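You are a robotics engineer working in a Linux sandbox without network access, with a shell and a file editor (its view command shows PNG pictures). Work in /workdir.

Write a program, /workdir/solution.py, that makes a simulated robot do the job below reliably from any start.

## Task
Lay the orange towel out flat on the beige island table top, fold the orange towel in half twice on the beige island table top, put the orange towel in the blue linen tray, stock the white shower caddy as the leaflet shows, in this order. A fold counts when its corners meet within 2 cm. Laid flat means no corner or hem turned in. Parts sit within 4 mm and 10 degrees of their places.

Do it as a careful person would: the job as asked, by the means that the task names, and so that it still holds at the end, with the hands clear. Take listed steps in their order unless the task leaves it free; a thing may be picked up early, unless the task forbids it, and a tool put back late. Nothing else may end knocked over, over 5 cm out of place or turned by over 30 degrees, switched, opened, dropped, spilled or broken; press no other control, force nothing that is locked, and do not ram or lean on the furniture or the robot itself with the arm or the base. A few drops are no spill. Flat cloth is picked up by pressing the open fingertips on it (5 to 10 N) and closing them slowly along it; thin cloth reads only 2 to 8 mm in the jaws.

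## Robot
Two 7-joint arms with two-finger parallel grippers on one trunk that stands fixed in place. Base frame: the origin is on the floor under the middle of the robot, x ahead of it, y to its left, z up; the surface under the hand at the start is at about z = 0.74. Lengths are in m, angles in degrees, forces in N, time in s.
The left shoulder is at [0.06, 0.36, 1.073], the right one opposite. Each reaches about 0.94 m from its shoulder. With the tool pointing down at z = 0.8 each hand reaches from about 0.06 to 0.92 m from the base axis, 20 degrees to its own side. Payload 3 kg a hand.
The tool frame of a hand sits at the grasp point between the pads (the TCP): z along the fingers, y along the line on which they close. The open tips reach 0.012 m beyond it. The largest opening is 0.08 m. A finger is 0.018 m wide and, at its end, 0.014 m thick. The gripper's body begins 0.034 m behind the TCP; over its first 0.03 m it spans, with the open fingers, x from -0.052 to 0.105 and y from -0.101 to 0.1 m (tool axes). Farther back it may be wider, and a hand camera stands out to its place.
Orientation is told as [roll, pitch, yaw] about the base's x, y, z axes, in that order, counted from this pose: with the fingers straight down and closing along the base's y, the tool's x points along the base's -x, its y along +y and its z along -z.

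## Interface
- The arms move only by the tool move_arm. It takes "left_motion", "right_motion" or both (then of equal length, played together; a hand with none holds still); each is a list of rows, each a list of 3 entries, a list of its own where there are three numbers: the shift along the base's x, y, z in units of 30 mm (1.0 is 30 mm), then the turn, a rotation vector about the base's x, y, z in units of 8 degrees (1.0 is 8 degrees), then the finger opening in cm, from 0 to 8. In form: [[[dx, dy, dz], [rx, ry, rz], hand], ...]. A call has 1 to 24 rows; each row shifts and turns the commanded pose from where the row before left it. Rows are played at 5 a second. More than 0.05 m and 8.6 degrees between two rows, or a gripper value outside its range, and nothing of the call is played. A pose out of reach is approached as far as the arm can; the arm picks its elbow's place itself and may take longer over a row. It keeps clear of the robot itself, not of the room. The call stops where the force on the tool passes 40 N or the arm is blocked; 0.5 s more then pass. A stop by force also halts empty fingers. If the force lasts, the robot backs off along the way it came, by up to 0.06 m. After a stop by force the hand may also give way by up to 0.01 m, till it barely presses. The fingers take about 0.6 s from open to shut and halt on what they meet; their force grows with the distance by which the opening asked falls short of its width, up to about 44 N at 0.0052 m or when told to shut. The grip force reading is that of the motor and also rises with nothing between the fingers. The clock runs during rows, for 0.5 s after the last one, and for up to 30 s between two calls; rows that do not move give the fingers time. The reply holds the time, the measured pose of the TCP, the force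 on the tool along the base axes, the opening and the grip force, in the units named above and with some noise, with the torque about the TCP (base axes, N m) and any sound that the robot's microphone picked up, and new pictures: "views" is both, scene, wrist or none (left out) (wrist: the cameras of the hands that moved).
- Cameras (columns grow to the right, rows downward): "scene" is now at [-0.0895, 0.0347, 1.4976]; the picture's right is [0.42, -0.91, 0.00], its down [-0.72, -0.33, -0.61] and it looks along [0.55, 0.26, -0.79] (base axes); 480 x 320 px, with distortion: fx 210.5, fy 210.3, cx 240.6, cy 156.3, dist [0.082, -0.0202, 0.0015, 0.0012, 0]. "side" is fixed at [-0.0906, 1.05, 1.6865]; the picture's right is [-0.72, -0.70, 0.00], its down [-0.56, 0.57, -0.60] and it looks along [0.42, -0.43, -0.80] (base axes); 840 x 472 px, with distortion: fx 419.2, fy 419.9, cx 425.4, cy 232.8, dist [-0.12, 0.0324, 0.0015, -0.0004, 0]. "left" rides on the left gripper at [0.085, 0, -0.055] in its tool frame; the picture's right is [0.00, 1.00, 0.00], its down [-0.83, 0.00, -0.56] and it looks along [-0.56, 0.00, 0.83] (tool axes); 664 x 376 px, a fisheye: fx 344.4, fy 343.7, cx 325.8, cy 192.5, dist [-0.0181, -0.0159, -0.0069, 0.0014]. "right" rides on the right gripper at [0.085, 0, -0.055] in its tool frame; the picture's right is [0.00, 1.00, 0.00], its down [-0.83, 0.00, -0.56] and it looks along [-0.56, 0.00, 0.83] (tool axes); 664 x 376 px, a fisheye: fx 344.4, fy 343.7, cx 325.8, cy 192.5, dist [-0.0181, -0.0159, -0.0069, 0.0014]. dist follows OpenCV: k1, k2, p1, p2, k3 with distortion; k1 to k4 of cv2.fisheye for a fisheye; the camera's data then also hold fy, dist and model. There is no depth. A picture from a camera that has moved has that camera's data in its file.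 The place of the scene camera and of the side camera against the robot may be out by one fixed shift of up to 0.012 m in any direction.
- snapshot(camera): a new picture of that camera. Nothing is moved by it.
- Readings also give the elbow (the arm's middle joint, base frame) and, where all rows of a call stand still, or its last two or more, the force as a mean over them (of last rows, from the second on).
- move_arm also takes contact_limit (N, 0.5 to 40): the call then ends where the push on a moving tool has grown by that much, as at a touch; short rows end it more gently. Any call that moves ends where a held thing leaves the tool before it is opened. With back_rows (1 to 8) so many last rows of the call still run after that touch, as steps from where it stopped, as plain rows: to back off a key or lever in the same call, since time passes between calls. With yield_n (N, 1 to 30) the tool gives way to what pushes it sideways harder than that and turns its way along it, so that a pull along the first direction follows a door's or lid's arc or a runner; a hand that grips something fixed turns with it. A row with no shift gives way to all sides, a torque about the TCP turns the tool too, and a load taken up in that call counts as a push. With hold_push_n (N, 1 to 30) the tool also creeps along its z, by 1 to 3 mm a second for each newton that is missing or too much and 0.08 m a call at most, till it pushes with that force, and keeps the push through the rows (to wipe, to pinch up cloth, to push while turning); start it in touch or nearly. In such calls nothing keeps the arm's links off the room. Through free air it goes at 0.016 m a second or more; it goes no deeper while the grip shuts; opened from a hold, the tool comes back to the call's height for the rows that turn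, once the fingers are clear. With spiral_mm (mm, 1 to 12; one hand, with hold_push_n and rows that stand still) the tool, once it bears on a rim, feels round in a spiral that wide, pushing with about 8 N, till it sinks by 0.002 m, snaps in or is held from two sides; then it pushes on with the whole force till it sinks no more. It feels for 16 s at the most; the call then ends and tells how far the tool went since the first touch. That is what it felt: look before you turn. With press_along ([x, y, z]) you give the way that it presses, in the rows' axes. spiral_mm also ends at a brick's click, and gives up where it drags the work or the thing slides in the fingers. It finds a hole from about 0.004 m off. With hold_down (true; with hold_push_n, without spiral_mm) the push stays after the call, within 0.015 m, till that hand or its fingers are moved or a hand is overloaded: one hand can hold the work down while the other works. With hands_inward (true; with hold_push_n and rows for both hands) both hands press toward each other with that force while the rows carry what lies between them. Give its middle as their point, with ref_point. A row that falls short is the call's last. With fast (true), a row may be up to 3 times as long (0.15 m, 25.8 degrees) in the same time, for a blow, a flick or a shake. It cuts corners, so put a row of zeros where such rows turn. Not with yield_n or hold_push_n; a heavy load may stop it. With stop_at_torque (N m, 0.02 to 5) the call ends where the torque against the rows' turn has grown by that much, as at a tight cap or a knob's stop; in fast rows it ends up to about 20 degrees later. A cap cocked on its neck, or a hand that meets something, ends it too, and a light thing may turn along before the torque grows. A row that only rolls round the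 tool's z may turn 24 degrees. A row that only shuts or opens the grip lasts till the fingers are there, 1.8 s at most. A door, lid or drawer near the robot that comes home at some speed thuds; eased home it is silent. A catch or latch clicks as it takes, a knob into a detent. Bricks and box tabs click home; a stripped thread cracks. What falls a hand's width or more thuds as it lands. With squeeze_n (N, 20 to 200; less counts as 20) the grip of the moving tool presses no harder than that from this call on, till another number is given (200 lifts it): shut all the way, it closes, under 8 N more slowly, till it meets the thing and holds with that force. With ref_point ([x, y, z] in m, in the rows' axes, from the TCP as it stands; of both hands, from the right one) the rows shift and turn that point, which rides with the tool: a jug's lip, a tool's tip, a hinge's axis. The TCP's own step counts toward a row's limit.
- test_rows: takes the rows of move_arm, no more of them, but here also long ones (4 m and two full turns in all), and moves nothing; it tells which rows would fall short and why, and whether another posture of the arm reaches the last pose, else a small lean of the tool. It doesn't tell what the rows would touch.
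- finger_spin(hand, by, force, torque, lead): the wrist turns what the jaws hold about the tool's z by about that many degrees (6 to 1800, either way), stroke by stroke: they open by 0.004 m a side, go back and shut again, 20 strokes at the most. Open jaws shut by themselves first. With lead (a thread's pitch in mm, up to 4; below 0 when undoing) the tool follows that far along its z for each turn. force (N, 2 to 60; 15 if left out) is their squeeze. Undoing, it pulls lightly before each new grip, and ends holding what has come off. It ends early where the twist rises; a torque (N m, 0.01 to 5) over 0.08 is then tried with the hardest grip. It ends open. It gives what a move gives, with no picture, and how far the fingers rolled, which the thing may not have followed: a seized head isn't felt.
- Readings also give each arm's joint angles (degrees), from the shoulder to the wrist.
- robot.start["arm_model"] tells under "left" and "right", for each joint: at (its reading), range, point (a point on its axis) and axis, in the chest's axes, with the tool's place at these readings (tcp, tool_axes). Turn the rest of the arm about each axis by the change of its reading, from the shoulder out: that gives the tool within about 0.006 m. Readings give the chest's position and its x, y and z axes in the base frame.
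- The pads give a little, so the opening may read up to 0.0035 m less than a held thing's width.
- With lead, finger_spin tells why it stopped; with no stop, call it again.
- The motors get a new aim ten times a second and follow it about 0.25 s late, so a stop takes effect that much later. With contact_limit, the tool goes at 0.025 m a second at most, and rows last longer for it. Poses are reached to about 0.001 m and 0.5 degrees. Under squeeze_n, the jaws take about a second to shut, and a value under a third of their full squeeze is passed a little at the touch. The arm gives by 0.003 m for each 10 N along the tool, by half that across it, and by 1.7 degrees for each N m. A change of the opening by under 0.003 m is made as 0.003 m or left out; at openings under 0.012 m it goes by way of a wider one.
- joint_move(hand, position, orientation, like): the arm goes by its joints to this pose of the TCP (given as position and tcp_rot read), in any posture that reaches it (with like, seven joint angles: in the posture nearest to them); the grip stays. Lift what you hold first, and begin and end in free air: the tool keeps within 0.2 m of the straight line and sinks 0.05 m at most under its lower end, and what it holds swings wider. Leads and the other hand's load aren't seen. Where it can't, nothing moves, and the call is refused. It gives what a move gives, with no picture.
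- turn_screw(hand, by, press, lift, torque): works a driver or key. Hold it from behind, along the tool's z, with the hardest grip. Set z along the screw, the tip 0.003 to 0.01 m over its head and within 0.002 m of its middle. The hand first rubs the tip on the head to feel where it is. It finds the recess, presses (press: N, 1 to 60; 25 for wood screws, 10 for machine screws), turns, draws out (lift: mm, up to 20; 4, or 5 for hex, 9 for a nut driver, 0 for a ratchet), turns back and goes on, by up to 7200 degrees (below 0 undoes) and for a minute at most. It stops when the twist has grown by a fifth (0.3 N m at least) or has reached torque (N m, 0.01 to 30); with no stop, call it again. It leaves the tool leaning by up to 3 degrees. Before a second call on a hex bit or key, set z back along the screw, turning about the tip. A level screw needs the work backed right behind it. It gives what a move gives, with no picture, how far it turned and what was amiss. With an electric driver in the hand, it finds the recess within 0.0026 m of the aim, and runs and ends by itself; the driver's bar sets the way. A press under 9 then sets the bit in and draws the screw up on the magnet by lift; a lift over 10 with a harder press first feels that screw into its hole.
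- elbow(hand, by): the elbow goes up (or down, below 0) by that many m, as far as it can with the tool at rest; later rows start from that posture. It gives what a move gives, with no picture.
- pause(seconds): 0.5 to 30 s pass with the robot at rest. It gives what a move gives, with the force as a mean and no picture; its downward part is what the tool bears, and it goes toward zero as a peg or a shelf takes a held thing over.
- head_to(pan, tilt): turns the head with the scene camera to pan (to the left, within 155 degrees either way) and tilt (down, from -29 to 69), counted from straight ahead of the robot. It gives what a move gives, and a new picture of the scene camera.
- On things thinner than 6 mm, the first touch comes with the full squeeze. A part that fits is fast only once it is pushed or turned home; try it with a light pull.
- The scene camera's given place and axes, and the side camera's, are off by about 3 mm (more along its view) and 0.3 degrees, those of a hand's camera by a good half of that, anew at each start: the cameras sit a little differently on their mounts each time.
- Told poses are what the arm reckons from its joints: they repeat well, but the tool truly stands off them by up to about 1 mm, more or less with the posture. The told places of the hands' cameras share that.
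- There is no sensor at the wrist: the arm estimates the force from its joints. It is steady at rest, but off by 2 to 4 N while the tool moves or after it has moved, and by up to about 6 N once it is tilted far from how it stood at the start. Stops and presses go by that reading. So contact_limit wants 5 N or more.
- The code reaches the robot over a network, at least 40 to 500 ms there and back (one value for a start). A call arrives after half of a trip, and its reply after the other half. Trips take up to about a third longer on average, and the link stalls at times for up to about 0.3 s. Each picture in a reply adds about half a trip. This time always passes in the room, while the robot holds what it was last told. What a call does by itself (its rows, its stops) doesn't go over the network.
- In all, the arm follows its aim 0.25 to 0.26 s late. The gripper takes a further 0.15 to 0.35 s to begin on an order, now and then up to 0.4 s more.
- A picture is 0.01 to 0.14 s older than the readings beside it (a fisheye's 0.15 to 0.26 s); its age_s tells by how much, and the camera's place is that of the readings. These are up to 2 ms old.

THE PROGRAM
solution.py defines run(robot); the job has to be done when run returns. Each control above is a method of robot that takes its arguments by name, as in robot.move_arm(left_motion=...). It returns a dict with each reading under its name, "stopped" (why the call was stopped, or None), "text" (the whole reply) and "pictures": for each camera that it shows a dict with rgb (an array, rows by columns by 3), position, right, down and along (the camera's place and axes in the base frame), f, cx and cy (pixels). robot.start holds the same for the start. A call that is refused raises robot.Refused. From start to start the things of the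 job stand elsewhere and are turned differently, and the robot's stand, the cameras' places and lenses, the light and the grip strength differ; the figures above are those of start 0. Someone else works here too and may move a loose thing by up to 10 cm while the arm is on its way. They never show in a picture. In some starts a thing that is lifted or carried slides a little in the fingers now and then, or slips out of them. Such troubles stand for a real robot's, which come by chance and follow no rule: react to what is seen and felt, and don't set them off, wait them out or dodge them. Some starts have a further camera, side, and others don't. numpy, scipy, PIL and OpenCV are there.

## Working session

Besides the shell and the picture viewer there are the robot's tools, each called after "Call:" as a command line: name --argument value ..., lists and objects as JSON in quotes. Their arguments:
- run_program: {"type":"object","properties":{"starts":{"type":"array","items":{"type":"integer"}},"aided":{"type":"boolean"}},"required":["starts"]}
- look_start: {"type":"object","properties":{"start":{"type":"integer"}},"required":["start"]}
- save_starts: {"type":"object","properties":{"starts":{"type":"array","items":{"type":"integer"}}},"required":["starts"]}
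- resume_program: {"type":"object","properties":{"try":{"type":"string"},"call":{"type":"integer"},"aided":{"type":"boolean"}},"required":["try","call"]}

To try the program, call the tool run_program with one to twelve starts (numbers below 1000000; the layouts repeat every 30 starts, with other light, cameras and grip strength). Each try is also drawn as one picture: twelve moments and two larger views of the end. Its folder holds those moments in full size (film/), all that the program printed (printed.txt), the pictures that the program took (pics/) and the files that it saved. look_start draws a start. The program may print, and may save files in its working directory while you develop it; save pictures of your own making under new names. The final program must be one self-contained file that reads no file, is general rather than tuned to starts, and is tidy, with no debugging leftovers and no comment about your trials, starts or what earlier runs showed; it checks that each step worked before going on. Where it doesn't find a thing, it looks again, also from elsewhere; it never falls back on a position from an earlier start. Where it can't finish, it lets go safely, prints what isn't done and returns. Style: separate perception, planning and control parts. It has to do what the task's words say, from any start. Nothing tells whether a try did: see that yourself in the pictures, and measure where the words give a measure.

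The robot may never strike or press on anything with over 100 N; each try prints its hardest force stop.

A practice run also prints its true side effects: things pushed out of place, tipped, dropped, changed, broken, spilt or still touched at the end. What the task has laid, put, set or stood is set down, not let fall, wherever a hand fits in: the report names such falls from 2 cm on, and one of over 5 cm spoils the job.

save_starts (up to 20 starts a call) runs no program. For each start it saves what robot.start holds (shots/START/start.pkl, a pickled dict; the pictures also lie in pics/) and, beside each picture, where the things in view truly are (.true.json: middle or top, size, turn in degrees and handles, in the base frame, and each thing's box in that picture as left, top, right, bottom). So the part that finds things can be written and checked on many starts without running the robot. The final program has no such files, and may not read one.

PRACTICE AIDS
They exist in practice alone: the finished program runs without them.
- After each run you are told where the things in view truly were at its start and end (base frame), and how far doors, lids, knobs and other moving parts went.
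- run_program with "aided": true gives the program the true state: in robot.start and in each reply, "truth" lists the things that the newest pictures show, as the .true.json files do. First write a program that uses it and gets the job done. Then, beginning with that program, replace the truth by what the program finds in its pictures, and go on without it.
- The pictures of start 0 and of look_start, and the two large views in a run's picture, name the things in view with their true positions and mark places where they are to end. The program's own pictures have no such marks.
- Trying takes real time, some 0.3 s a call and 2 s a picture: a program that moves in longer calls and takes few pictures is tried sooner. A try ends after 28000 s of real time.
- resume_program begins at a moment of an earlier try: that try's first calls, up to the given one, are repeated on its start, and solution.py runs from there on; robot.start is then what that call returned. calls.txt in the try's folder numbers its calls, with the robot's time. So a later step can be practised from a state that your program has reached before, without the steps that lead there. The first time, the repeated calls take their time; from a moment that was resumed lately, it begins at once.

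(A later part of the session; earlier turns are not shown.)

```bash
cd /workdir && ls -la src dev | head -100 && wc -l src/*.py && cat mk.sh && cat src/a_head.py
```

```text
dev:
total 236
drwxr-xr-x  2 agent agent 4096 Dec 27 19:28 .
drwxr-xr-x 10 agent agent 4096 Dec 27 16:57 ..
-rw-r--r--  1 agent agent 5074 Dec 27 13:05 base0.py
-rw-r--r--  1 agent agent 2719 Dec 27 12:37 cam.py
-rw-r--r--  1 agent agent 1160 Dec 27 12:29 e1.py
-rw-r--r--  1 agent agent 1698 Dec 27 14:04 e10.py
-rw-r--r--  1 agent agent 1829 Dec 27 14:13 e11.py
-rw-r--r--  1 agent agent 1245 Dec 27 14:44 e12.py
-rw-r--r--  1 agent agent 1517 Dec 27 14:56 e13.py
-rw-r--r--  1 agent agent 1128 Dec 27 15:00 e14.py
-rw-r--r--  1 agent agent  891 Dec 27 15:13 e15.py
-rw-r--r--  1 agent agent 1544 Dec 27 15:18 e16.py
-rw-r--r--  1 agent agent 1434 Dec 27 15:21 e17.py
-rw-r--r--  1 agent agent 1432 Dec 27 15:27 e18.py
-rw-r--r--  1 agent agent 2006 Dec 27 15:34 e19.py
-rw-r--r--  1 agent agent 1000 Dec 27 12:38 e2.py
-rw-r--r--  1 agent agent 1081 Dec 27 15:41 e20.py
-rw-r--r--  1 agent agent  750 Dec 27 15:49 e21.py
-rw-r--r--  1 agent agent  666 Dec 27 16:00 e22.py
-rw-r--r--  1 agent agent 1272 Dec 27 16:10 e23.py
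-rw-r--r--  1 agent agent 1197 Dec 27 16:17 e24.py
-rw-r--r--  1 agent agent 1381 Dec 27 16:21 e25.py
-rw-r--r--  1 agent agent 1545 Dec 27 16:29 e26.py
-rw-r--r--  1 agent agent 2925 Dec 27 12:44 e3.py
-rw-r--r--  1 agent agent  978 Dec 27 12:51 e4.py
-rw-r--r--  1 agent agent 2233 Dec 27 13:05 e5.py
-rw-r--r--  1 agent agent 4041 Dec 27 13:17 e6.py
-rw-r--r--  1 agent agent 1433 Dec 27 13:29 e7.py
-rw-r--r--  1 agent agent 1343 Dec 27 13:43 e8.py
-rw-r--r--  1 agent agent 1471 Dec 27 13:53 e9.py
-rw-r--r--  1 agent agent  932 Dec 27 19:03 f2.py
-rwxr-xr-x  1 agent agent  725 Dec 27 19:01 fl.sh
-rw-r--r--  1 agent agent  906 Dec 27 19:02 folds.py
-rwxr-xr-x  1 agent agent  172 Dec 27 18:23 lg.sh
-rw-r--r--  1 agent agent 3328 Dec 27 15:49 lib1.py
-rw-r--r--  1 agent agent  605 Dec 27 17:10 lib2.py
-rw-r--r--  1 agent agent 1144 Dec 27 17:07 ms.py
-rw-r--r--  1 agent agent 1033 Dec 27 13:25 multi.py
-rwxr-xr-x  1 agent agent  136 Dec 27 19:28 rs.sh
-rw-r--r--  1 agent agent 1247 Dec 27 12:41 sheet.py
-rw-r--r--  1 agent agent  782 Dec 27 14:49 show.py
-rw-r--r--  1 agent agent  621 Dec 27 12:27 summ.py
-rw-r--r--  1 agent agent  724 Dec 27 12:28 summ2.py
-rw-r--r--  1 agent agent  561 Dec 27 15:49 t1.py
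-rw-r--r--  1 agent agent 2030 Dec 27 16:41 t2.py
-rw-r--r--  1 agent agent 1435 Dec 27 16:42 t3.py
-rw-r--r--  1 agent agent  503 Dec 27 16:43 t4.py
-rw-r--r--  1 agent agent  969 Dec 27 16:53 t5.py
-rw-r--r--  1 agent agent  832 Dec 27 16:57 t6.py
-rw-r--r--  1 agent agent  981 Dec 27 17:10 t7.py
-rw-r--r--  1 agent agent  330 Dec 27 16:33 v1.py
-rw-r--r--  1 agent agent 2127 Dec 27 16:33 v2.py
-rw-r--r--  1 agent agent 1471 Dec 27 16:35 v3.py
-rw-r--r--  1 agent agent  409 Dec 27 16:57 x1.py
-rw-r--r--  1 agent agent  597 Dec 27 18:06 x2.py
-rw-r--r--  1 agent agent 1357 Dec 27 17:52 x3.py
-rw-r--r--  1 agent agent  519 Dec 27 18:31 x4.py
-rw-r--r--  1 agent agent 2370 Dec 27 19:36 x5.py

src:
total 96
drwxr-xr-x  2 agent agent  4096 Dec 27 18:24 .
drwxr-xr-x 10 agent agent  4096 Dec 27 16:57 ..
-rw-r--r--  1 agent agent  8493 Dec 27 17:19 a_head.py
-rw-r--r--  1 agent agent 26149 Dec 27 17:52 b_see.py
-rw-r--r--  1 agent agent  8374 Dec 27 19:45 c_plan.py
-rw-r--r--  1 agent agent  7187 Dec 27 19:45 d_arms.py
-rw-r--r--  1 agent agent 18981 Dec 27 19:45 e_towel.py
-rw-r--r--  1 agent agent  4586 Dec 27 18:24 z_dev.py
  206 src/a_head.py
  498 src/b_see.py
  180 src/c_plan.py
  149 src/d_arms.py
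  321 src/e_towel.py
   66 src/z_dev.py
 1420 total
#!/bin/bash
# mk.sh [trial file]  -> solution.py with dev tail ; mk.sh final -> clean
cd /workdir
cat src/[a-y]_*.py > solution.py
if [ "$1" != final ]; then cat src/z_dev.py >> solution.py; [ -n "$1" ] && cat dev/$1.py >> solution.py; fi
python -m py_compile solution.py && wc -l solution.py
"""Lay a towel flat, fold it twice, put it in the linen tray, then stock the shower caddy.

The file has four parts: what the things are like, perception (hand cameras only), planning (pure
geometry) and control (the arms, the skills and the job).  Lengths are in m, angles in degrees, and
places are in the robot's base frame.  A pose is a pair (position, rotation matrix).
"""
import itertools
from collections import namedtuple

import cv2
import numpy as np
from scipy import ndimage, optimize
from scipy.spatial.transform import Rotation

# ======================================================================================================
# The things of the job and basic geometry
# ======================================================================================================

LEFT, RIGHT = "left", "right"
X, Y, Z = np.eye(3)
TABLE_Z = 0.74
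BOARD_Z = TABLE_Z + 0.01
TOWEL_LENGTH, TOWEL_WIDTH = 0.47, 0.30
TRAY_SIZE = np.array([0.33, 0.22])
TRAY_FLOOR_Z, TRAY_RIM_Z = TABLE_Z + 0.004, TABLE_Z + 0.035
CADDY_SIZE = np.array([0.098, 0.194, 0.034])
CADDY_TOP_Z = BOARD_Z + CADDY_SIZE[2]
POCKET_DEPTH = 0.030
POCKET_PLAY = 0.001


class Trouble(Exception):
    """A step did not work out; the message says what was seen or felt."""


def unit(vector):
    vector = np.asarray(vector, float)
    return vector / (np.linalg.norm(vector, axis=-1, keepdims=True) + 1e-12)


def norm(vector):
    return np.linalg.norm(vector, axis=-1)


def turn(vector):
    """Rotation matrix of a rotation vector in degrees."""
    return Rotation.from_rotvec(np.radians(vector)).as_matrix()


def turn_between(start, end):
    """Rotation vector, in degrees, that carries one rotation matrix into another."""
    return np.degrees(Rotation.from_matrix(end @ start.T).as_rotvec())


def heading(vector):
    return float(np.degrees(np.arctan2(vector[1], vector[0])))


def toward(angle):
    """Level unit vector with that heading."""
    return np.array([np.cos(np.radians(angle)), np.sin(np.radians(angle)), 0.0])


def wrap(angle, period=360.0):
    return (angle + period / 2) % period - period / 2


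def at_height(point, z):
    return np.array([point[0], point[1], z], float)


def tool(yaw=0.0, pitch=0.0, roll=0.0):
    """Rotation of the tool frame, from the angles in which the robot tells it."""
    return Rotation.from_euler("xyz", [roll, pitch, yaw], degrees=True).as_matrix() @ np.diag([-1.0, 1.0, -1.0])


def lattice(*axes):
    return np.stack(np.meshgrid(*axes, indexing="ij"), -1)


class Solid:
    """A box, or a cylinder about its own z, given by its half sizes."""

    def __init__(self, centre, half, rotation=np.eye(3), round_=False):
        self.centre, self.half = np.asarray(centre, float), np.asarray(half, float)
        self.rotation, self.round = rotation, round_

    def placed(self, pose):
        return Solid(pose[0] + pose[1] @ self.centre, self.half, pose[1] @ self.rotation, self.round)

    def distance(self, points):
        """Signed distance of the points from the surface."""
        local = (points - self.centre) @ self.rotation
        if self.round:
            over = np.stack([np.hypot(local[..., 0], local[..., 1]), np.abs(local[..., 2])], -1) - self.half[1:]
        else:
            over = np.abs(local) - self.half
        return norm(np.maximum(over, 0)) + np.minimum(over.max(-1), 0)


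def clearance(points, solids):
    """Distance of each point from the nearest of the solids."""
    nearest = np.full(points.shape[:-1], np.inf)
    for solid in solids:
        nearest = np.minimum(nearest, solid.distance(points))
    return nearest


def rings(profile, count=24):
    """Points of a body of revolution, from (z, radius) pairs."""
    return np.array([toward(a) * r + Z * z for z, r in profile for a in np.arange(count) * 360 / count])


class Item:
    """A thing for the caddy.  Its frame sits in its middle, z up as it stands, x along its long side."""

    round = False
    trim = ()

    def __init__(self, name, colour, size, pocket):
        self.name, self.colour, self.size, self.pocket = name, colour, np.array(size), np.array(pocket)
        self.height = size[2]

    def solids(self, pose):
        return [part.placed(pose) for part in self.parts]

    def reach_down(self, rotation):
        """How far the lowest point lies under the middle."""
        return -(self.skin @ rotation[2]).min()


class Bottle(Item):
    """A coloured cylinder with a shoulder, a white label round it and a white cap."""

    round = True
    rests = (np.eye(3), turn(90 * Y))

    def __init__(self, name, colour, width, height, cap, label, pocket):
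        super().__init__(name, colour, (width, width, height), pocket)
        radius, foot, top = width / 2, -height / 2, height / 2
        neck = top - cap[1]
        self.top_width = cap[0]
        self.trim = [Solid(Z * (top - cap[1] / 2), (cap[0] / 2, cap[0] / 2, cap[1] / 2), round_=True)]
        self.parts = self.trim + [Solid(Z * (foot + neck) / 2, (radius, radius, (neck - foot) / 2), round_=True)]
        self.hull = rings([(foot, radius - 0.002), (foot + 0.002, radius), (neck - 0.006, radius),
                           (neck, cap[0] / 2 + 0.001)])
        self.skin = np.vstack([self.hull, rings([(0, radius), (top, cap[0] / 2)])])
        low, high = foot + np.array(label)
        levels = (foot + 0.005, (foot + low) / 2, low - 0.003, low + 0.003, (low + high) / 2, high - 0.003, high + 0.003)
        self.spots = rings([(z, radius) for z in levels], 16)
        self.spot_normals = unit(self.spots * (1, 1, 0))
        self.spot_tinted = (self.spots[:, 2] < low) | (self.spots[:, 2] > high)


class Block(Item):
    """A coloured block with rounded edges that stands on a narrow side, perhaps with bristles on top."""

    rests = (np.eye(3), turn(90 * X), turn(90 * Y))

    def __init__(self, name, colour, size, bristles, pocket):
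        super().__init__(name, colour, size, pocket)
        self.bristles, self.top_width = bristles, size[1]
        body = Solid(-Z * bristles / 2, (self.size - Z * bristles) / 2)
        if bristles:
            self.trim = [Solid(Z * (size[2] - bristles) / 2, (size[0] / 2 - 0.002, size[1] / 2 - 0.002, bristles / 2))]
        self.parts = [*self.trim, body]
        signs = lattice(*[(-1, 1)] * 3).reshape(-1, 3)
        bulges = unit(lattice(*[(0, 1)] * 3).reshape(-1, 3)[1:]) * 0.003
        self.hull = (body.centre + signs[:, None] * (body.half - 0.003 + bulges)).reshape(-1, 3)
        self.skin = lattice(np.linspace(-1, 1, 5), (-1, 1), (-1, 0, 1)).reshape(-1, 3) * self.size / 2
        cells = lattice(*[(-1, -0.6, 0, 0.6, 1)] * 3).reshape(-1, 3)
        cells = cells[(np.abs(cells) == 1).sum(1) == 1]
        self.spots, self.spot_normals = body.centre + cells * body.half, np.trunc(cells)
        self.spot_tinted = np.ones(len(cells), bool)


# The leaflet's order.  Pockets are told from the caddy's middle: x to its back, y to its left.
ITEMS = (
    Bottle("green shampoo bottle", "green", 0.035, 0.095, (0.0245, 0.017), (0.038, 0.064), (0.023, 0.062)),
    Bottle("blue shower gel bottle", "blue", 0.035, 0.095, (0.0245, 0.017), (0.038, 0.064), (0.023, 0.0)),
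    Bottle("orange lotion bottle", "orange", 0.035, 0.095, (0.0245, 0.017), (0.038, 0.064), (0.023, -0.062)),
    Bottle("purple deodorant bottle", "purple", 0.030, 0.075, (0.021, 0.017), (0.020, 0.046), (-0.027, 0.0)),
    Block("pink soap bar", "pink", (0.056, 0.022, 0.046), 0.0, (-0.027, 0.058)),
    Block("yellow nail brush", "yellow", (0.062, 0.020, 0.046), 0.012, (-0.027, -0.058)),
)

CAMERA_PLACE = np.array([0.085, 0, -0.055])
CAMERA_AXES = np.array([[0, 1, 0], [-0.827, 0, -0.562], [-0.562, 0, 0.827]])
# Corner points of a finger's pad, slope and root in the tool frame, y counted outward from the pad's face.
FINGER = (lattice((-0.009, 0.009), (0, 0.015), (-0.007, 0.012)).reshape(-1, 3),
          np.array([(x, y, z) for x in (-0.0105, 0.0105)
                    for y, z in ((0.008, -0.005), (0.016, -0.005), (0.010, -0.022), (0.027, -0.022))]),
          lattice((-0.0105, 0.0105), (0.008, 0.027), (-0.034, -0.022)).reshape(-1, 3))


def caddy_solid(caddy):
    """The caddy as a box; its pose is that of the middle of its top face."""
    return Solid(-Z * CADDY_SIZE[2] / 2, CADDY_SIZE / 2).placed(caddy)


def seat(item, caddy):
    """Pose of an item that sits home in its pocket."""
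    local = at_height(item.pocket, item.height / 2 - POCKET_DEPTH)
    return caddy[0] + caddy[1] @ local, caddy[1] @ turn(90 * Z)
```

```bash
cd /workdir && cat src/b_see.py
```

```text
# ======================================================================================================
# Perception
# ======================================================================================================

# Colours as directions and least strengths in the plane (log red/green, log blue/green), counted from
# the table's own beige, so that neither brightness nor colour cast matters.
COLOURS = {"pink": (3, 78, 0.155), "purple": (56, 90, 0.45), "blue": (108, 152, 0.40), "green": (192, 228, 0.40),
           "yellow": (256, 287, 0.33), "orange": (289, 340, 0.30)}
BEIGE = np.array([0.06, -0.155])


class View:
    """A picture of a hand camera, with its geometry and its colours."""

    def __init__(self, picture, opening, mount=np.zeros(6)):
        self.rgb = np.asarray(picture["rgb"])
        u, _, vt = np.linalg.svd(np.array([picture["right"], picture["down"], picture["along"]], float))
        self.told = np.array(picture["position"], float), u @ vt
        self.focal = np.array([picture["f"], picture["fy"]])
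        self.middle = np.array([picture["cx"], picture["cy"]])
        self.distortion = np.array(picture["dist"], float)
        self.remount(mount)
        self.usable = self._usable(opening)
        self._measure_colours()

    def remount(self, mount):
        """Correct the camera's told pose by a shift and a turn in its own axes."""
        place, axes = self.told
        self.place, self.axes = place + mount[:3] @ axes, turn(mount[3:]).T @ axes

    def _stretch(self, angle):
        square = np.minimum(angle, 1.35) ** 2
        return 1 + square * np.polyval(self.distortion[::-1], square)

    def _pixels(self, local):
        off_axis = np.hypot(local[..., 0], local[..., 1]) + 1e-12
        angle = np.arctan2(off_axis, local[..., 2])
        return local[..., :2] * (angle * self._stretch(angle) / off_axis)[..., None] * self.focal + self.middle

    def project(self, points):
        return self._pixels((points - self.place) @ self.axes.T)

    def rays(self, pixels):
        flat = (pixels - self.middle) / self.focal
        radius = norm(flat) + 1e-12
        angle = radius
        for _ in range(8):
            angle = radius / self._stretch(angle)
        return np.concatenate([flat * (np.sin(angle) / radius)[..., None], np.cos(angle)[..., None]], -1) @ self.axes

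    def on_level(self, pixels, z):
        rays = self.rays(pixels)
        return self.place + rays * ((z - self.place[2]) / np.minimum(rays[..., 2], -1e-3))[..., None]

    def sample(self, image, points):
        """Values of a one-channel image where the points appear; 0 outside the picture."""
        pixels = self.project(points)
        return ndimage.map_coordinates(image, [pixels[..., 1], pixels[..., 0]], np.float32, order=1)

    def shows(self, points, solids=()):
        """Which points lie in the picture with neither the fingers nor one of the solids before them."""
        seen = self.sample(self.usable, points) > 0.99
        if solids:
            sight = points[:, None] + unit(self.place - points)[:, None] * np.arange(0.002, 0.13, 0.004)[:, None]
            seen &= clearance(sight, solids).min(1) > 0
        return seen

    def _usable(self, opening):
        """The part of the picture that is not taken by the lens's rim or the hand's own fingers."""
        height, width = self.rgb.shape[:2]
        columns, rows = np.meshgrid(np.arange(width), np.arange(height))
        usable = (norm((np.dstack([columns, rows]) - self.middle) / self.focal) < 1.0).astype(np.uint8)
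        for side, section in itertools.product((-1, 1), FINGER):
            points = section * (1, side, 1) + Y * side * opening / 2
            hull = cv2.convexHull(np.round(self._pixels((points - CAMERA_PLACE) @ CAMERA_AXES.T)).astype(np.int32))
            cv2.fillConvexPoly(usable, hull, 0)
        return cv2.erode(usable, np.ones((11, 11), np.uint8), borderType=cv2.BORDER_CONSTANT, borderValue=0)

    def _measure_colours(self):
        smooth = cv2.GaussianBlur(self.rgb.astype(np.float32), (0, 0), 0.8) + 3
        self.grey = self.rgb.astype(np.float32).mean(2)
        chroma = np.log(smooth[..., ::2] / smooth[..., 1:2])
        table = (norm(chroma - BEIGE) < 0.09) & (smooth[..., 1] > 110) & (self.usable > 0)
        enough = table.sum() > 5000
        self.chroma = chroma - (np.median(chroma[table], 0) if enough else BEIGE)
        self.light = smooth[..., 1] / (np.median(smooth[..., 1][table]) if enough else 180.0)
        self.strength = norm(self.chroma) * (smooth.max(2) > 35)
        self.hue = np.degrees(np.arctan2(self.chroma[..., 1], self.chroma[..., 0])) % 360

    def mask(self, colour):
        low, high, least = COLOURS[colour]
        mask = ((self.hue > low) & (self.hue < high) & (self.strength > least)).astype(np.uint8) & self.usable
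        if colour == "pink":
            mask &= (self.hue < 50) | (cv2.dilate(self.mask("purple"), np.ones((15, 15), np.uint8)) == 0)
        return cv2.morphologyEx(mask, cv2.MORPH_OPEN, np.ones((3, 3), np.uint8))

    def bare_table(self):
        return ((self.strength < 0.11) & (self.chroma[..., 1] < 0.06) & (self.light > 0.5)).astype(np.uint8) & self.usable


class Plan:
    """A level grid over the table, for laying pictures out as if seen from straight above."""

    def __init__(self, low, high, step, z):
        self.low, self.step = np.array(low[:2], float), step
        self.points = lattice(np.arange(low[0], high[0], step), np.arange(low[1], high[1], step), [z])[:, :, 0]

    def share(self, views, image_of):
        """For each cell: the share of the views seeing it that mark it, and the number that see it."""
        seen = sum(view.sample(view.usable, self.points) for view in views)
        marked = sum(view.sample(image_of(view), self.points) for view in views)
        return marked / np.maximum(seen, 0.5), seen

    def place(self, cells):
        """Places of (column, row) pairs, the way OpenCV gives them."""
        return self.low + np.asarray(cells, float)[..., ::-1] * self.step

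    def lookup(self, image, points):
        cells = (np.asarray(points)[..., :2] - self.low) / self.step
        return ndimage.map_coordinates(image.astype(np.float32), [cells[..., 0], cells[..., 1]], order=1)


# ---- The towel, the tray and the table's edge --------------------------------------------------------

Corner = namedtuple("Corner", "tip inward flaw")


def largest_patch(view, colour):
    """The pixels round the largest patch of a colour."""
    mask = view.mask(colour)
    if mask.sum() > 500:
        mask &= view.strength > 0.45 * np.percentile(view.strength[mask > 0], 60)
    pixels = max(cv2.findContours(mask, cv2.RETR_EXTERNAL, cv2.CHAIN_APPROX_NONE)[0], key=cv2.contourArea, default=None)
    if pixels is None or cv2.contourArea(pixels) < 1200:
        raise Trouble(f"no large {colour} thing is in view")
    return pixels[:, 0]


class Outline:
    """The rim of the largest patch of a colour, laid on a level, as points 1 mm apart that run to the left."""

    def __init__(self, view, colour, z):
        self.view, pixels = view, largest_patch(view, colour)
        points = view.on_level(ndimage.gaussian_filter1d(pixels.astype(float), 1.2, axis=0, mode="wrap"), z).clip(-2, 2)
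        hidden = cv2.dilate(1 - view.usable, np.ones((7, 7), np.uint8))[pixels[:, 1], pixels[:, 0]]
        run = np.append(0, np.cumsum(norm(np.diff(points, axis=0))))
        marks = np.arange(0, run[-1], 0.001)
        self.points = np.column_stack([np.interp(marks, run, column) for column in points.T])
        self.hidden = np.interp(marks, run, hidden) > 0
        self.area = np.cross(self.points, np.roll(self.points, -1, 0))[:, 2].sum() / 2
        if self.area < 0:
            self.points, self.hidden, self.area = self.points[::-1], self.hidden[::-1], -self.area
        self.middle = (self.points.min(0) + self.points.max(0)) / 2

    def _opening(self, near, far):
        """At each point: the angle between the rim's chords from near to far mm on either side, and its bisector."""
        ahead, behind = (unit(np.roll(self.points, side * far, 0) - np.roll(self.points, side * near, 0)) for side in (-1, 1))
        return np.degrees(np.arctan2(np.cross(ahead, behind)[:, 2], (ahead * behind).sum(1))) % 360, ahead + behind

    def corners(self):
        """The pointed places, those first that look most like a true corner of the cloth."""
        angles, inward = self._opening(0, 30)
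        flaws = np.abs(self._opening(16, 36)[0] - 89) + np.abs(self._opening(4, 16)[0] - 96)
        pointed = (angles == ndimage.minimum_filter1d(angles, 60, mode="wrap")) & (angles < 150)
        pointed &= ~ndimage.maximum_filter1d(self.hidden, 30, mode="wrap")
        return [Corner(self.points[index], heading(inward[index]), flaws[index])
                for index in sorted(np.nonzero(pointed)[0], key=flaws.__getitem__)]


class Rectangle:
    """The rectangle whose sides follow an outline; its x is the axis nearest to the base's x."""

    def __init__(self, outline):
        angle = wrap(cv2.minAreaRect(outline.points[:, :2].astype(np.float32))[2], 90)
        for _ in range(3):
            self.rotation = turn(angle * Z)
            local = (outline.points @ self.rotation)[:, :2]
            low, high = local.min(0), local.max(0)
            self.extent = high - low
            shares = (local - (low + high) / 2) / self.extent
            sides, slopes = [], []
            for axis, sign in itertools.product((0, 1), (-1, 1)):
                side = local[(sign * shares[:, axis] > 0.2) & (np.abs(shares[:, 1 - axis]) < 0.38)]
                if len(side) < 20:
                    raise Trouble("the outline is no rectangle")
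                sides.append(np.median(side[:, axis]))
                slopes.append(np.polyfit(side[:, 1 - axis], side[:, axis], 1)[0] * (1 if axis else -1))
            angle += np.degrees(np.average(slopes, weights=np.repeat(self.extent[::-1] ** 2, 2)))
        self.yaw, sides = heading(self.rotation[:, 0]), np.reshape(sides, (2, 2))
        self.size = sides[:, 1] - sides[:, 0]
        self.middle = self.rotation @ at_height(sides.mean(1), outline.middle[2])
        self.corners = self.middle + np.array([at_height(self.size / 2 * signs, 0) for signs in
                                               ((-1, -1), (1, -1), (1, 1), (-1, 1))]) @ self.rotation.T
        self.corner_gaps = norm(self.corners[:, None] - outline.points).min(1)
        self.bulge = np.abs(Solid(self.middle, (*self.size / 2, 1), self.rotation).distance(outline.points)).max()
        self.whole = not outline.hidden.any()


def hanging_length(view, held):
    """How far the towel hangs down from the point where it is held, seen from its side."""
    try:
        rays = view.rays(largest_patch(view, "orange").astype(float))
    except Trouble:
        return 0.25
    heights = view.place[2] + rays[:, 2] * abs(held[1] - view.place[1]) / np.maximum(np.abs(rays[:, 1]), 0.05)
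    return float(np.clip(held[2] - heights.min(), 0.25, np.hypot(TOWEL_LENGTH, TOWEL_WIDTH) - 0.025))


def front_edge(view, tray):
    """The x at which the table begins, from the step from the dark floor to the beige top before the tray."""
    front = tray.corners[:, 0].min()
    plan = Plan((front - 0.16, tray.middle[1] - 0.05), (front - 0.008, tray.middle[1] + 0.3), 0.001, TABLE_Z)
    seen = view.sample(view.usable, plan.points) > 0.99
    rises = np.diff(view.sample(view.light, plan.points), axis=0) * (seen[1:] & seen[:-1])
    rises = ndimage.gaussian_filter1d(np.median(rises, 1), 1.5)
    if rises.max() < 0.02:
        raise Trouble("the table's front edge is not in view")
    return plan.points[rises.argmax(), 0, 0]


# ---- The items for the caddy -------------------------------------------------------------------------

def colour_patches(view, colour):
    """The patches of a colour small enough to be (part of) an item, and the mask of the larger ones."""
    count, labels, stats, centres = cv2.connectedComponentsWithStats(view.mask(colour))
    distance = norm(view.on_level(centres[1:], BOARD_Z + 0.03) - view.place)
    large = stats[1:, 2:4].max(1) / view.focal[0] * distance > 0.16
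    small = np.isin(labels, np.arange(1, count)[~large & (stats[1:, 4] >= 12)])
    return labels * small, np.isin(labels, np.arange(1, count)[large])


class Silhouette:
    """An item's coloured part in one view, as planes through the camera that touch it all round."""

    def __init__(self, view, item, near, radius):
        self.view, self.normals = view, np.empty((0, 3))
        labels = colour_patches(view, item.colour)[0]
        self.mask = (labels > 0).astype(np.uint8)
        rows, columns = np.nonzero(labels)
        rays = view.rays(np.stack([columns, rows], -1).astype(float))
        close = norm(np.cross(rays, near - view.place)) < radius
        index = labels[rows, columns]
        own = np.bincount(index, close, labels.max() + 1) > 0.5 * np.bincount(index, minlength=labels.max() + 1)
        rays = rays[own[index]]
        if len(rays) < 40:
            return
        ahead = unit(rays.mean(0))
        across = unit(np.cross(ahead, view.axes[1]))
        angles = np.radians(np.arange(0, 360, 10.0))[:, None]
        outward = np.cos(angles) * across + np.sin(angles) * np.cross(ahead, across)
        slopes = (rays / (rays @ ahead)[:, None] @ outward.T).max(0) + 0.2 / view.focal[0]
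        self.normals = unit(outward - slopes[:, None] * ahead)


def fit_pose(item, pose, silhouettes, freedoms, others, spreads=(0.003, 0.0)):
    """Move a pose till the item's hull touches the planes of the silhouettes.

    Each row of freedoms is a shift and a turn by one standard deviation.  Returns the pose and the
    misfit, from 0 (all planes are touched) to 1.
    """
    amounts, moved, misfit = np.zeros(len(freedoms)), pose, 1.0
    for spread in spreads:
        hull = item.hull @ moved[1].T + moved[0]
        hiding = [*others, *(part.placed(moved) for part in item.trim)]
        planes = []
        for silhouette in silhouettes:
            view = silhouette.view
            normals = silhouette.normals[view.shows(hull, hiding)[(hull @ silhouette.normals.T).argmax(0)]]
            noise = np.full(len(normals), 0.0002 + 0.8 * norm(moved[0] - view.place) / view.focal[0])
            planes.append(np.column_stack([normals, normals @ view.place, noise]))
        planes = np.vstack(planes)
        if len(planes) < 8:
            return moved, 1.0
        normals, offsets, noise = planes[:, :3], planes[:, 3], planes[:, 4]
        for _ in range(6):
            arms = item.hull @ moved[1].T
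            arms = arms[(arms @ normals.T).argmax(0)]
            gaps = ((arms + moved[0]) * normals).sum(1) - offsets
            slopes = np.hstack([normals, np.radians(np.cross(arms, normals))]) @ freedoms.T
            weights = 1 / (spread ** 2 + noise ** 2 + gaps ** 2)
            amounts -= np.linalg.solve(slopes.T * weights @ slopes + np.eye(len(amounts)),
                                       slopes.T @ (weights * gaps) + amounts)
            motion = amounts @ freedoms
            moved = pose[0] + motion[:3], turn(motion[3:]) @ pose[1]
        misfit = np.mean(gaps ** 2 / (gaps ** 2 + 4 * noise ** 2))
    return moved, misfit


def paint_misfit(item, pose, silhouettes, others):
    """Share of the item's visible surface that lacks the colour, or has it where the label should be."""
    spots, normals = item.spots @ pose[1].T + pose[0], item.spot_normals @ pose[1].T
    hiding = [*others, *(part.placed(pose) for part in item.trim)]
    wrong = []
    for silhouette in silhouettes:
        view = silhouette.view
        seen = ((unit(view.place - spots) * normals).sum(1) > 0.35) & view.shows(spots, hiding)
        wrong.extend((view.sample(silhouette.mask, spots[seen]) > 0.5) != item.spot_tinted[seen])
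    return np.mean(wrong) if wrong else 0.0


def bristle_texture(item, pose, views):
    """How strongly the brightness ripples along the strip where the bristles would be."""
    strip = lattice(np.arange(-0.026, 0.026, 0.0013), [0.0], item.height / 2 - np.array([0.003, 0.005, 0.007]))
    strip = strip[:, 0] @ pose[1].T + pose[0] + Z * 0.005
    ripples = [np.median(np.abs(np.diff(np.log(view.sample(view.grey, strip).mean(1) + 10), 2)))
               for view in views if view.shows(strip.reshape(-1, 3)).all()]
    return np.mean(ripples) if ripples else 0.0


def is_upright(pose, within=3.0):
    return pose[1][2, 2] > np.cos(np.radians(within))


def levelled(item, rotation):
    """The nearest rotation in which the item rests on level ground."""
    up = rotation[2]
    if item.round:
        level = Z * np.sign(up[2]) if abs(up[2]) > 0.7 else unit(up * (1, 1, 0))
    else:
        level = np.sign(up) * (np.abs(up) == np.abs(up).max())
    axis = np.cross(rotation @ level, Z)
    return turn(unit(axis) * np.degrees(np.arcsin(norm(axis)))) @ rotation


def resting(item, place, rotation, ground):
    return at_height(place, ground + item.reach_down(rotation)), rotation


SLIDING = np.diag([0.03, 0.03, 0, 0, 0, 30])[[0, 1, 5]]
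LEANING = np.diag([0.03, 0.03, 0.002, 10, 10, 30])


def settle(item, pose, silhouettes, others):
    """The best fit with the item level on the table, level on the board, or leaning on the board's edge."""
    rotation = levelled(item, pose[1])
    level, misfit = min((fit_pose(item, resting(item, pose[0], rotation, ground), silhouettes, SLIDING, others)
                         for ground in (TABLE_Z, BOARD_Z)), key=lambda fit: fit[1])
    leaning = fit_pose(item, level, silhouettes, LEANING, others)[0]
    leaning, leaning_misfit = fit_pose(item, resting(item, *leaning, TABLE_Z), silhouettes, LEANING, others)
    tilt = norm(turn_between(levelled(item, leaning[1]), leaning[1]))
    return (leaning, leaning_misfit) if 5 < tilt < 35 and leaning_misfit < misfit - 0.06 else (level, misfit)


def refine_item(item, pose, views, others):
    """The item's pose if the views, and the last one in particular, show it near the given one; else None."""
    silhouettes = [Silhouette(view, item, pose[0], item.height * 0.7) for view in views]
    found, misfit = settle(item, pose, silhouettes, others)
    latest = fit_pose(item, found, silhouettes[-1:], SLIDING * 1e-6, others, (0.0,))[1]
    sound = max(misfit, latest) < 0.5 and paint_misfit(item, found, silhouettes, others) < 0.3
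    return found if sound and norm(found[0] - pose[0]) < 0.02 else None


def likely_places(item, views, low, high):
    """The places that lie close to a patch of the item's colour in the most views."""
    points = lattice(np.arange(low[0], high[0], 0.008), np.arange(low[1], high[1], 0.008),
                     np.arange(TABLE_Z + 0.012, BOARD_Z + item.height * 0.7, 0.01)).reshape(-1, 3)
    scores = np.zeros(len(points))
    for view in views:
        labels, large = colour_patches(view, item.colour)
        apart = view.sample(ndimage.distance_transform_edt(labels == 0), points) * norm(points - view.place) / view.focal[0]
        scores += view.sample(view.usable & ~large, points) * (np.exp(-(apart / 0.02) ** 2) - 0.25) * labels.any()
    places = []
    while len(places) < 3 and scores.max() > 1.0:
        near = norm(points - points[scores.argmax()]) < 0.06
        places.append(points[near & (scores > 0.8 * scores.max())].mean(0))
        scores[near] = 0
    return places


def find_item(item, views, low, high, others):
    """Search the region for an item in any of the ways in which it can rest; None if it is not there."""
    best = 0.75, None
    for place in likely_places(item, views, low, high):
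        silhouettes = [Silhouette(view, item, place, item.height * 0.9) for view in views]
        if sum(len(silhouette.normals) > 0 for silhouette in silhouettes) < 2:
            continue
        fits = []
        for rest in item.rests:
            span = 180 if not item.round else 360 if rest[2, 2] < 0.5 else 1
            for yaw in range(0, span, 45):
                start = resting(item, place, turn(yaw * Z) @ rest, (TABLE_Z + BOARD_Z) / 2)
                pose, misfit = fit_pose(item, start, silhouettes, SLIDING, others, (0.012, 0.003))
                fits.append((misfit + paint_misfit(item, pose, silhouettes, others), pose))
        for _, start in sorted(fits, key=lambda fit: fit[0])[:4]:
            pose, misfit = settle(item, start, silhouettes, others)
            misfit += paint_misfit(item, pose, silhouettes, others)
            if misfit < best[0]:
                best = misfit, pose
    return best[1] if best[1] is None or item.round else top_side_up(item, best[1], views)


def top_side_up(item, pose, views):
    """Of the two poses that give a block the same silhouettes, the one with its top at the right end."""
    flipped = pose[0] - pose[1][:, 2] * item.bristles, pose[1] @ turn(180 * Y)
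    if abs(pose[1][2, 2]) > 0.7:
        return pose if pose[1][2, 2] > 0 else flipped
    return max(pose, flipped, key=lambda either: bristle_texture(item, either, views) if item.bristles else 0)


# ---- The caddy ---------------------------------------------------------------------------------------

def caddy_rims():
    """Points on the pockets' rims in the caddy's frame, and at each the direction into the pocket."""
    points, inward = [], []
    for item in ITEMS:
        middle, half = at_height(item.pocket, 0), item.size[1::-1] / 2 + POCKET_PLAY
        if item.round:
            spokes = [toward(angle) for angle in range(0, 360, 15)]
            points += [middle + spoke * half[0] for spoke in spokes]
            inward += [-spoke for spoke in spokes]
            continue
        for side in (-1, 1):
            for along in np.linspace(-0.85, 0.85, 9):
                points.append(middle + X * side * half[0] + Y * along * half[1])
                inward.append(-X * side)
            for along in np.linspace(-0.6, 0.6, 4):
                points.append(middle + Y * side * half[1] + X * along * half[0])
                inward.append(-Y * side)
    return np.array(points), np.array(inward)


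RIM_POINTS, RIM_INWARD = caddy_rims()


def spot_caddy(views, low, high):
    """Rough pose of the caddy, by matching its white top and dark pockets; None if nothing matches."""
    plan = Plan(low, high, 0.003, CADDY_TOP_Z)
    whiteness = plan.share(views, lambda view: np.clip(view.light - 2 * view.strength, 0, 1.3) * view.usable)[0]
    cells = lattice(*[np.arange(-38, 39) * plan.step] * 2, [0.0])[:, :, 0]
    holes = [Solid(at_height(item.pocket, 0), (*(item.size[1::-1] / 2 + POCKET_PLAY), 1), round_=item.round)
             for item in ITEMS]
    best = 0.45, None
    for yaw in range(-90, 91, 5):
        local = cells @ turn(yaw * Z)
        outside = Solid((0, 0, 0), (*CADDY_SIZE[:2] / 2, 1)).distance(local)
        white = (outside < 0) & (clearance(local, holes) > 0)
        template = np.where(outside < 0.006, white - white[outside < 0.006].mean(), 0).astype(np.float32)
        scores = cv2.matchTemplate(whiteness.astype(np.float32), template, cv2.TM_CCORR) / (template ** 2).sum()
        _, score, _, cell = cv2.minMaxLoc(scores)
        if score > best[0] * 0.5 and (best[1] is None or score > best[0]):
            best = score, (at_height(plan.place(np.array(cell) + 38), CADDY_TOP_Z), turn(yaw * Z))
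    return best[1]


def rim_pixels(view, caddy, others, search):
    """Which rim points the view shows as a step from bright to dark, and the pixels of these steps."""
    points, inward = RIM_POINTS @ caddy[1].T + caddy[0], RIM_INWARD @ caddy[1].T
    step = 0.00025
    offsets = np.arange(-search - 0.001, search + 0.001, step)
    lines = points[:, None] + inward[:, None] * offsets[:, None]
    drops = -ndimage.gaussian_filter1d(view.sample(view.grey, lines), 0.0006 / step, axis=1, order=1, mode="nearest")
    peak = drops[:, 4:-4].argmax(1) + 4
    before, top, after = (drops[np.arange(len(peak)), peak + shift] for shift in (-1, 0, 1))
    offset = offsets[peak] + step * np.clip(0.5 * (before - after) / np.minimum(before - 2 * top + after, -1e-6), -1, 1)
    found = points + inward * offset[:, None]
    good = (top > 2.0) & (top >= np.maximum(before, after)) & (view.sample(view.strength, found) < 0.3)
    for shift in (-0.002, 0.002):
        good &= view.shows(found + inward * shift, others)
    return np.nonzero(good)[0], view.project(found[good])


def fit_caddy(caddy, views, others, mount, calibrate=False):
    """Refine the caddy's pose on its rims and, if asked, the camera's mount with it.

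    Returns the pose and the mount, or None if the rims are not where they should be.
    """
    scale = np.array([0.02, 0.02, 10, 0.0003] + [0.0015] * 3 + [0.2] * 3)
    start, first_mount = caddy, mount

    def apply(amounts):
        change = np.pad(amounts, (0, 10 - len(amounts))) * scale
        for view in views:
            view.remount(first_mount + change[4:])
        return (start[0] + at_height(change, 0), turn(change[2] * Z) @ start[1]), first_mount + change[4:], change[3]

    def gaps(amounts, rims):
        (middle, rotation), _, bloom = apply(amounts)
        return np.concatenate([(((view.on_level(pixels, middle[2]) - middle) @ rotation - RIM_POINTS[index])
                                * RIM_INWARD[index]).sum(1) - bloom for view, (index, pixels) in zip(views, rims)])

    def costs(amounts, rims, spread):
        return np.concatenate([np.arcsinh(gaps(amounts, rims) / spread), amounts])

    amounts = np.zeros(10 if calibrate else 4)
    for search, spread in ((0.007, 0.002), (0.003, 0.0007), (0.0015, 0.0004)):
        rims = [rim_pixels(view, caddy, others, search) for view in views]
        if sum(len(index) for index, _ in rims) < 20:
            break
        amounts = optimize.least_squares(costs, amounts, args=(rims, spread), diff_step=1e-4, max_nfev=15).x
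        caddy, mount, _ = apply(amounts)
    else:
        expected = sum(view.shows(RIM_POINTS @ caddy[1].T + caddy[0], others).sum() for view in views)
        if (np.abs(gaps(amounts, rims)) < 0.0008).sum() > max(18, 0.45 * expected):
            return caddy, mount
    apply(amounts * 0)
    return None
```

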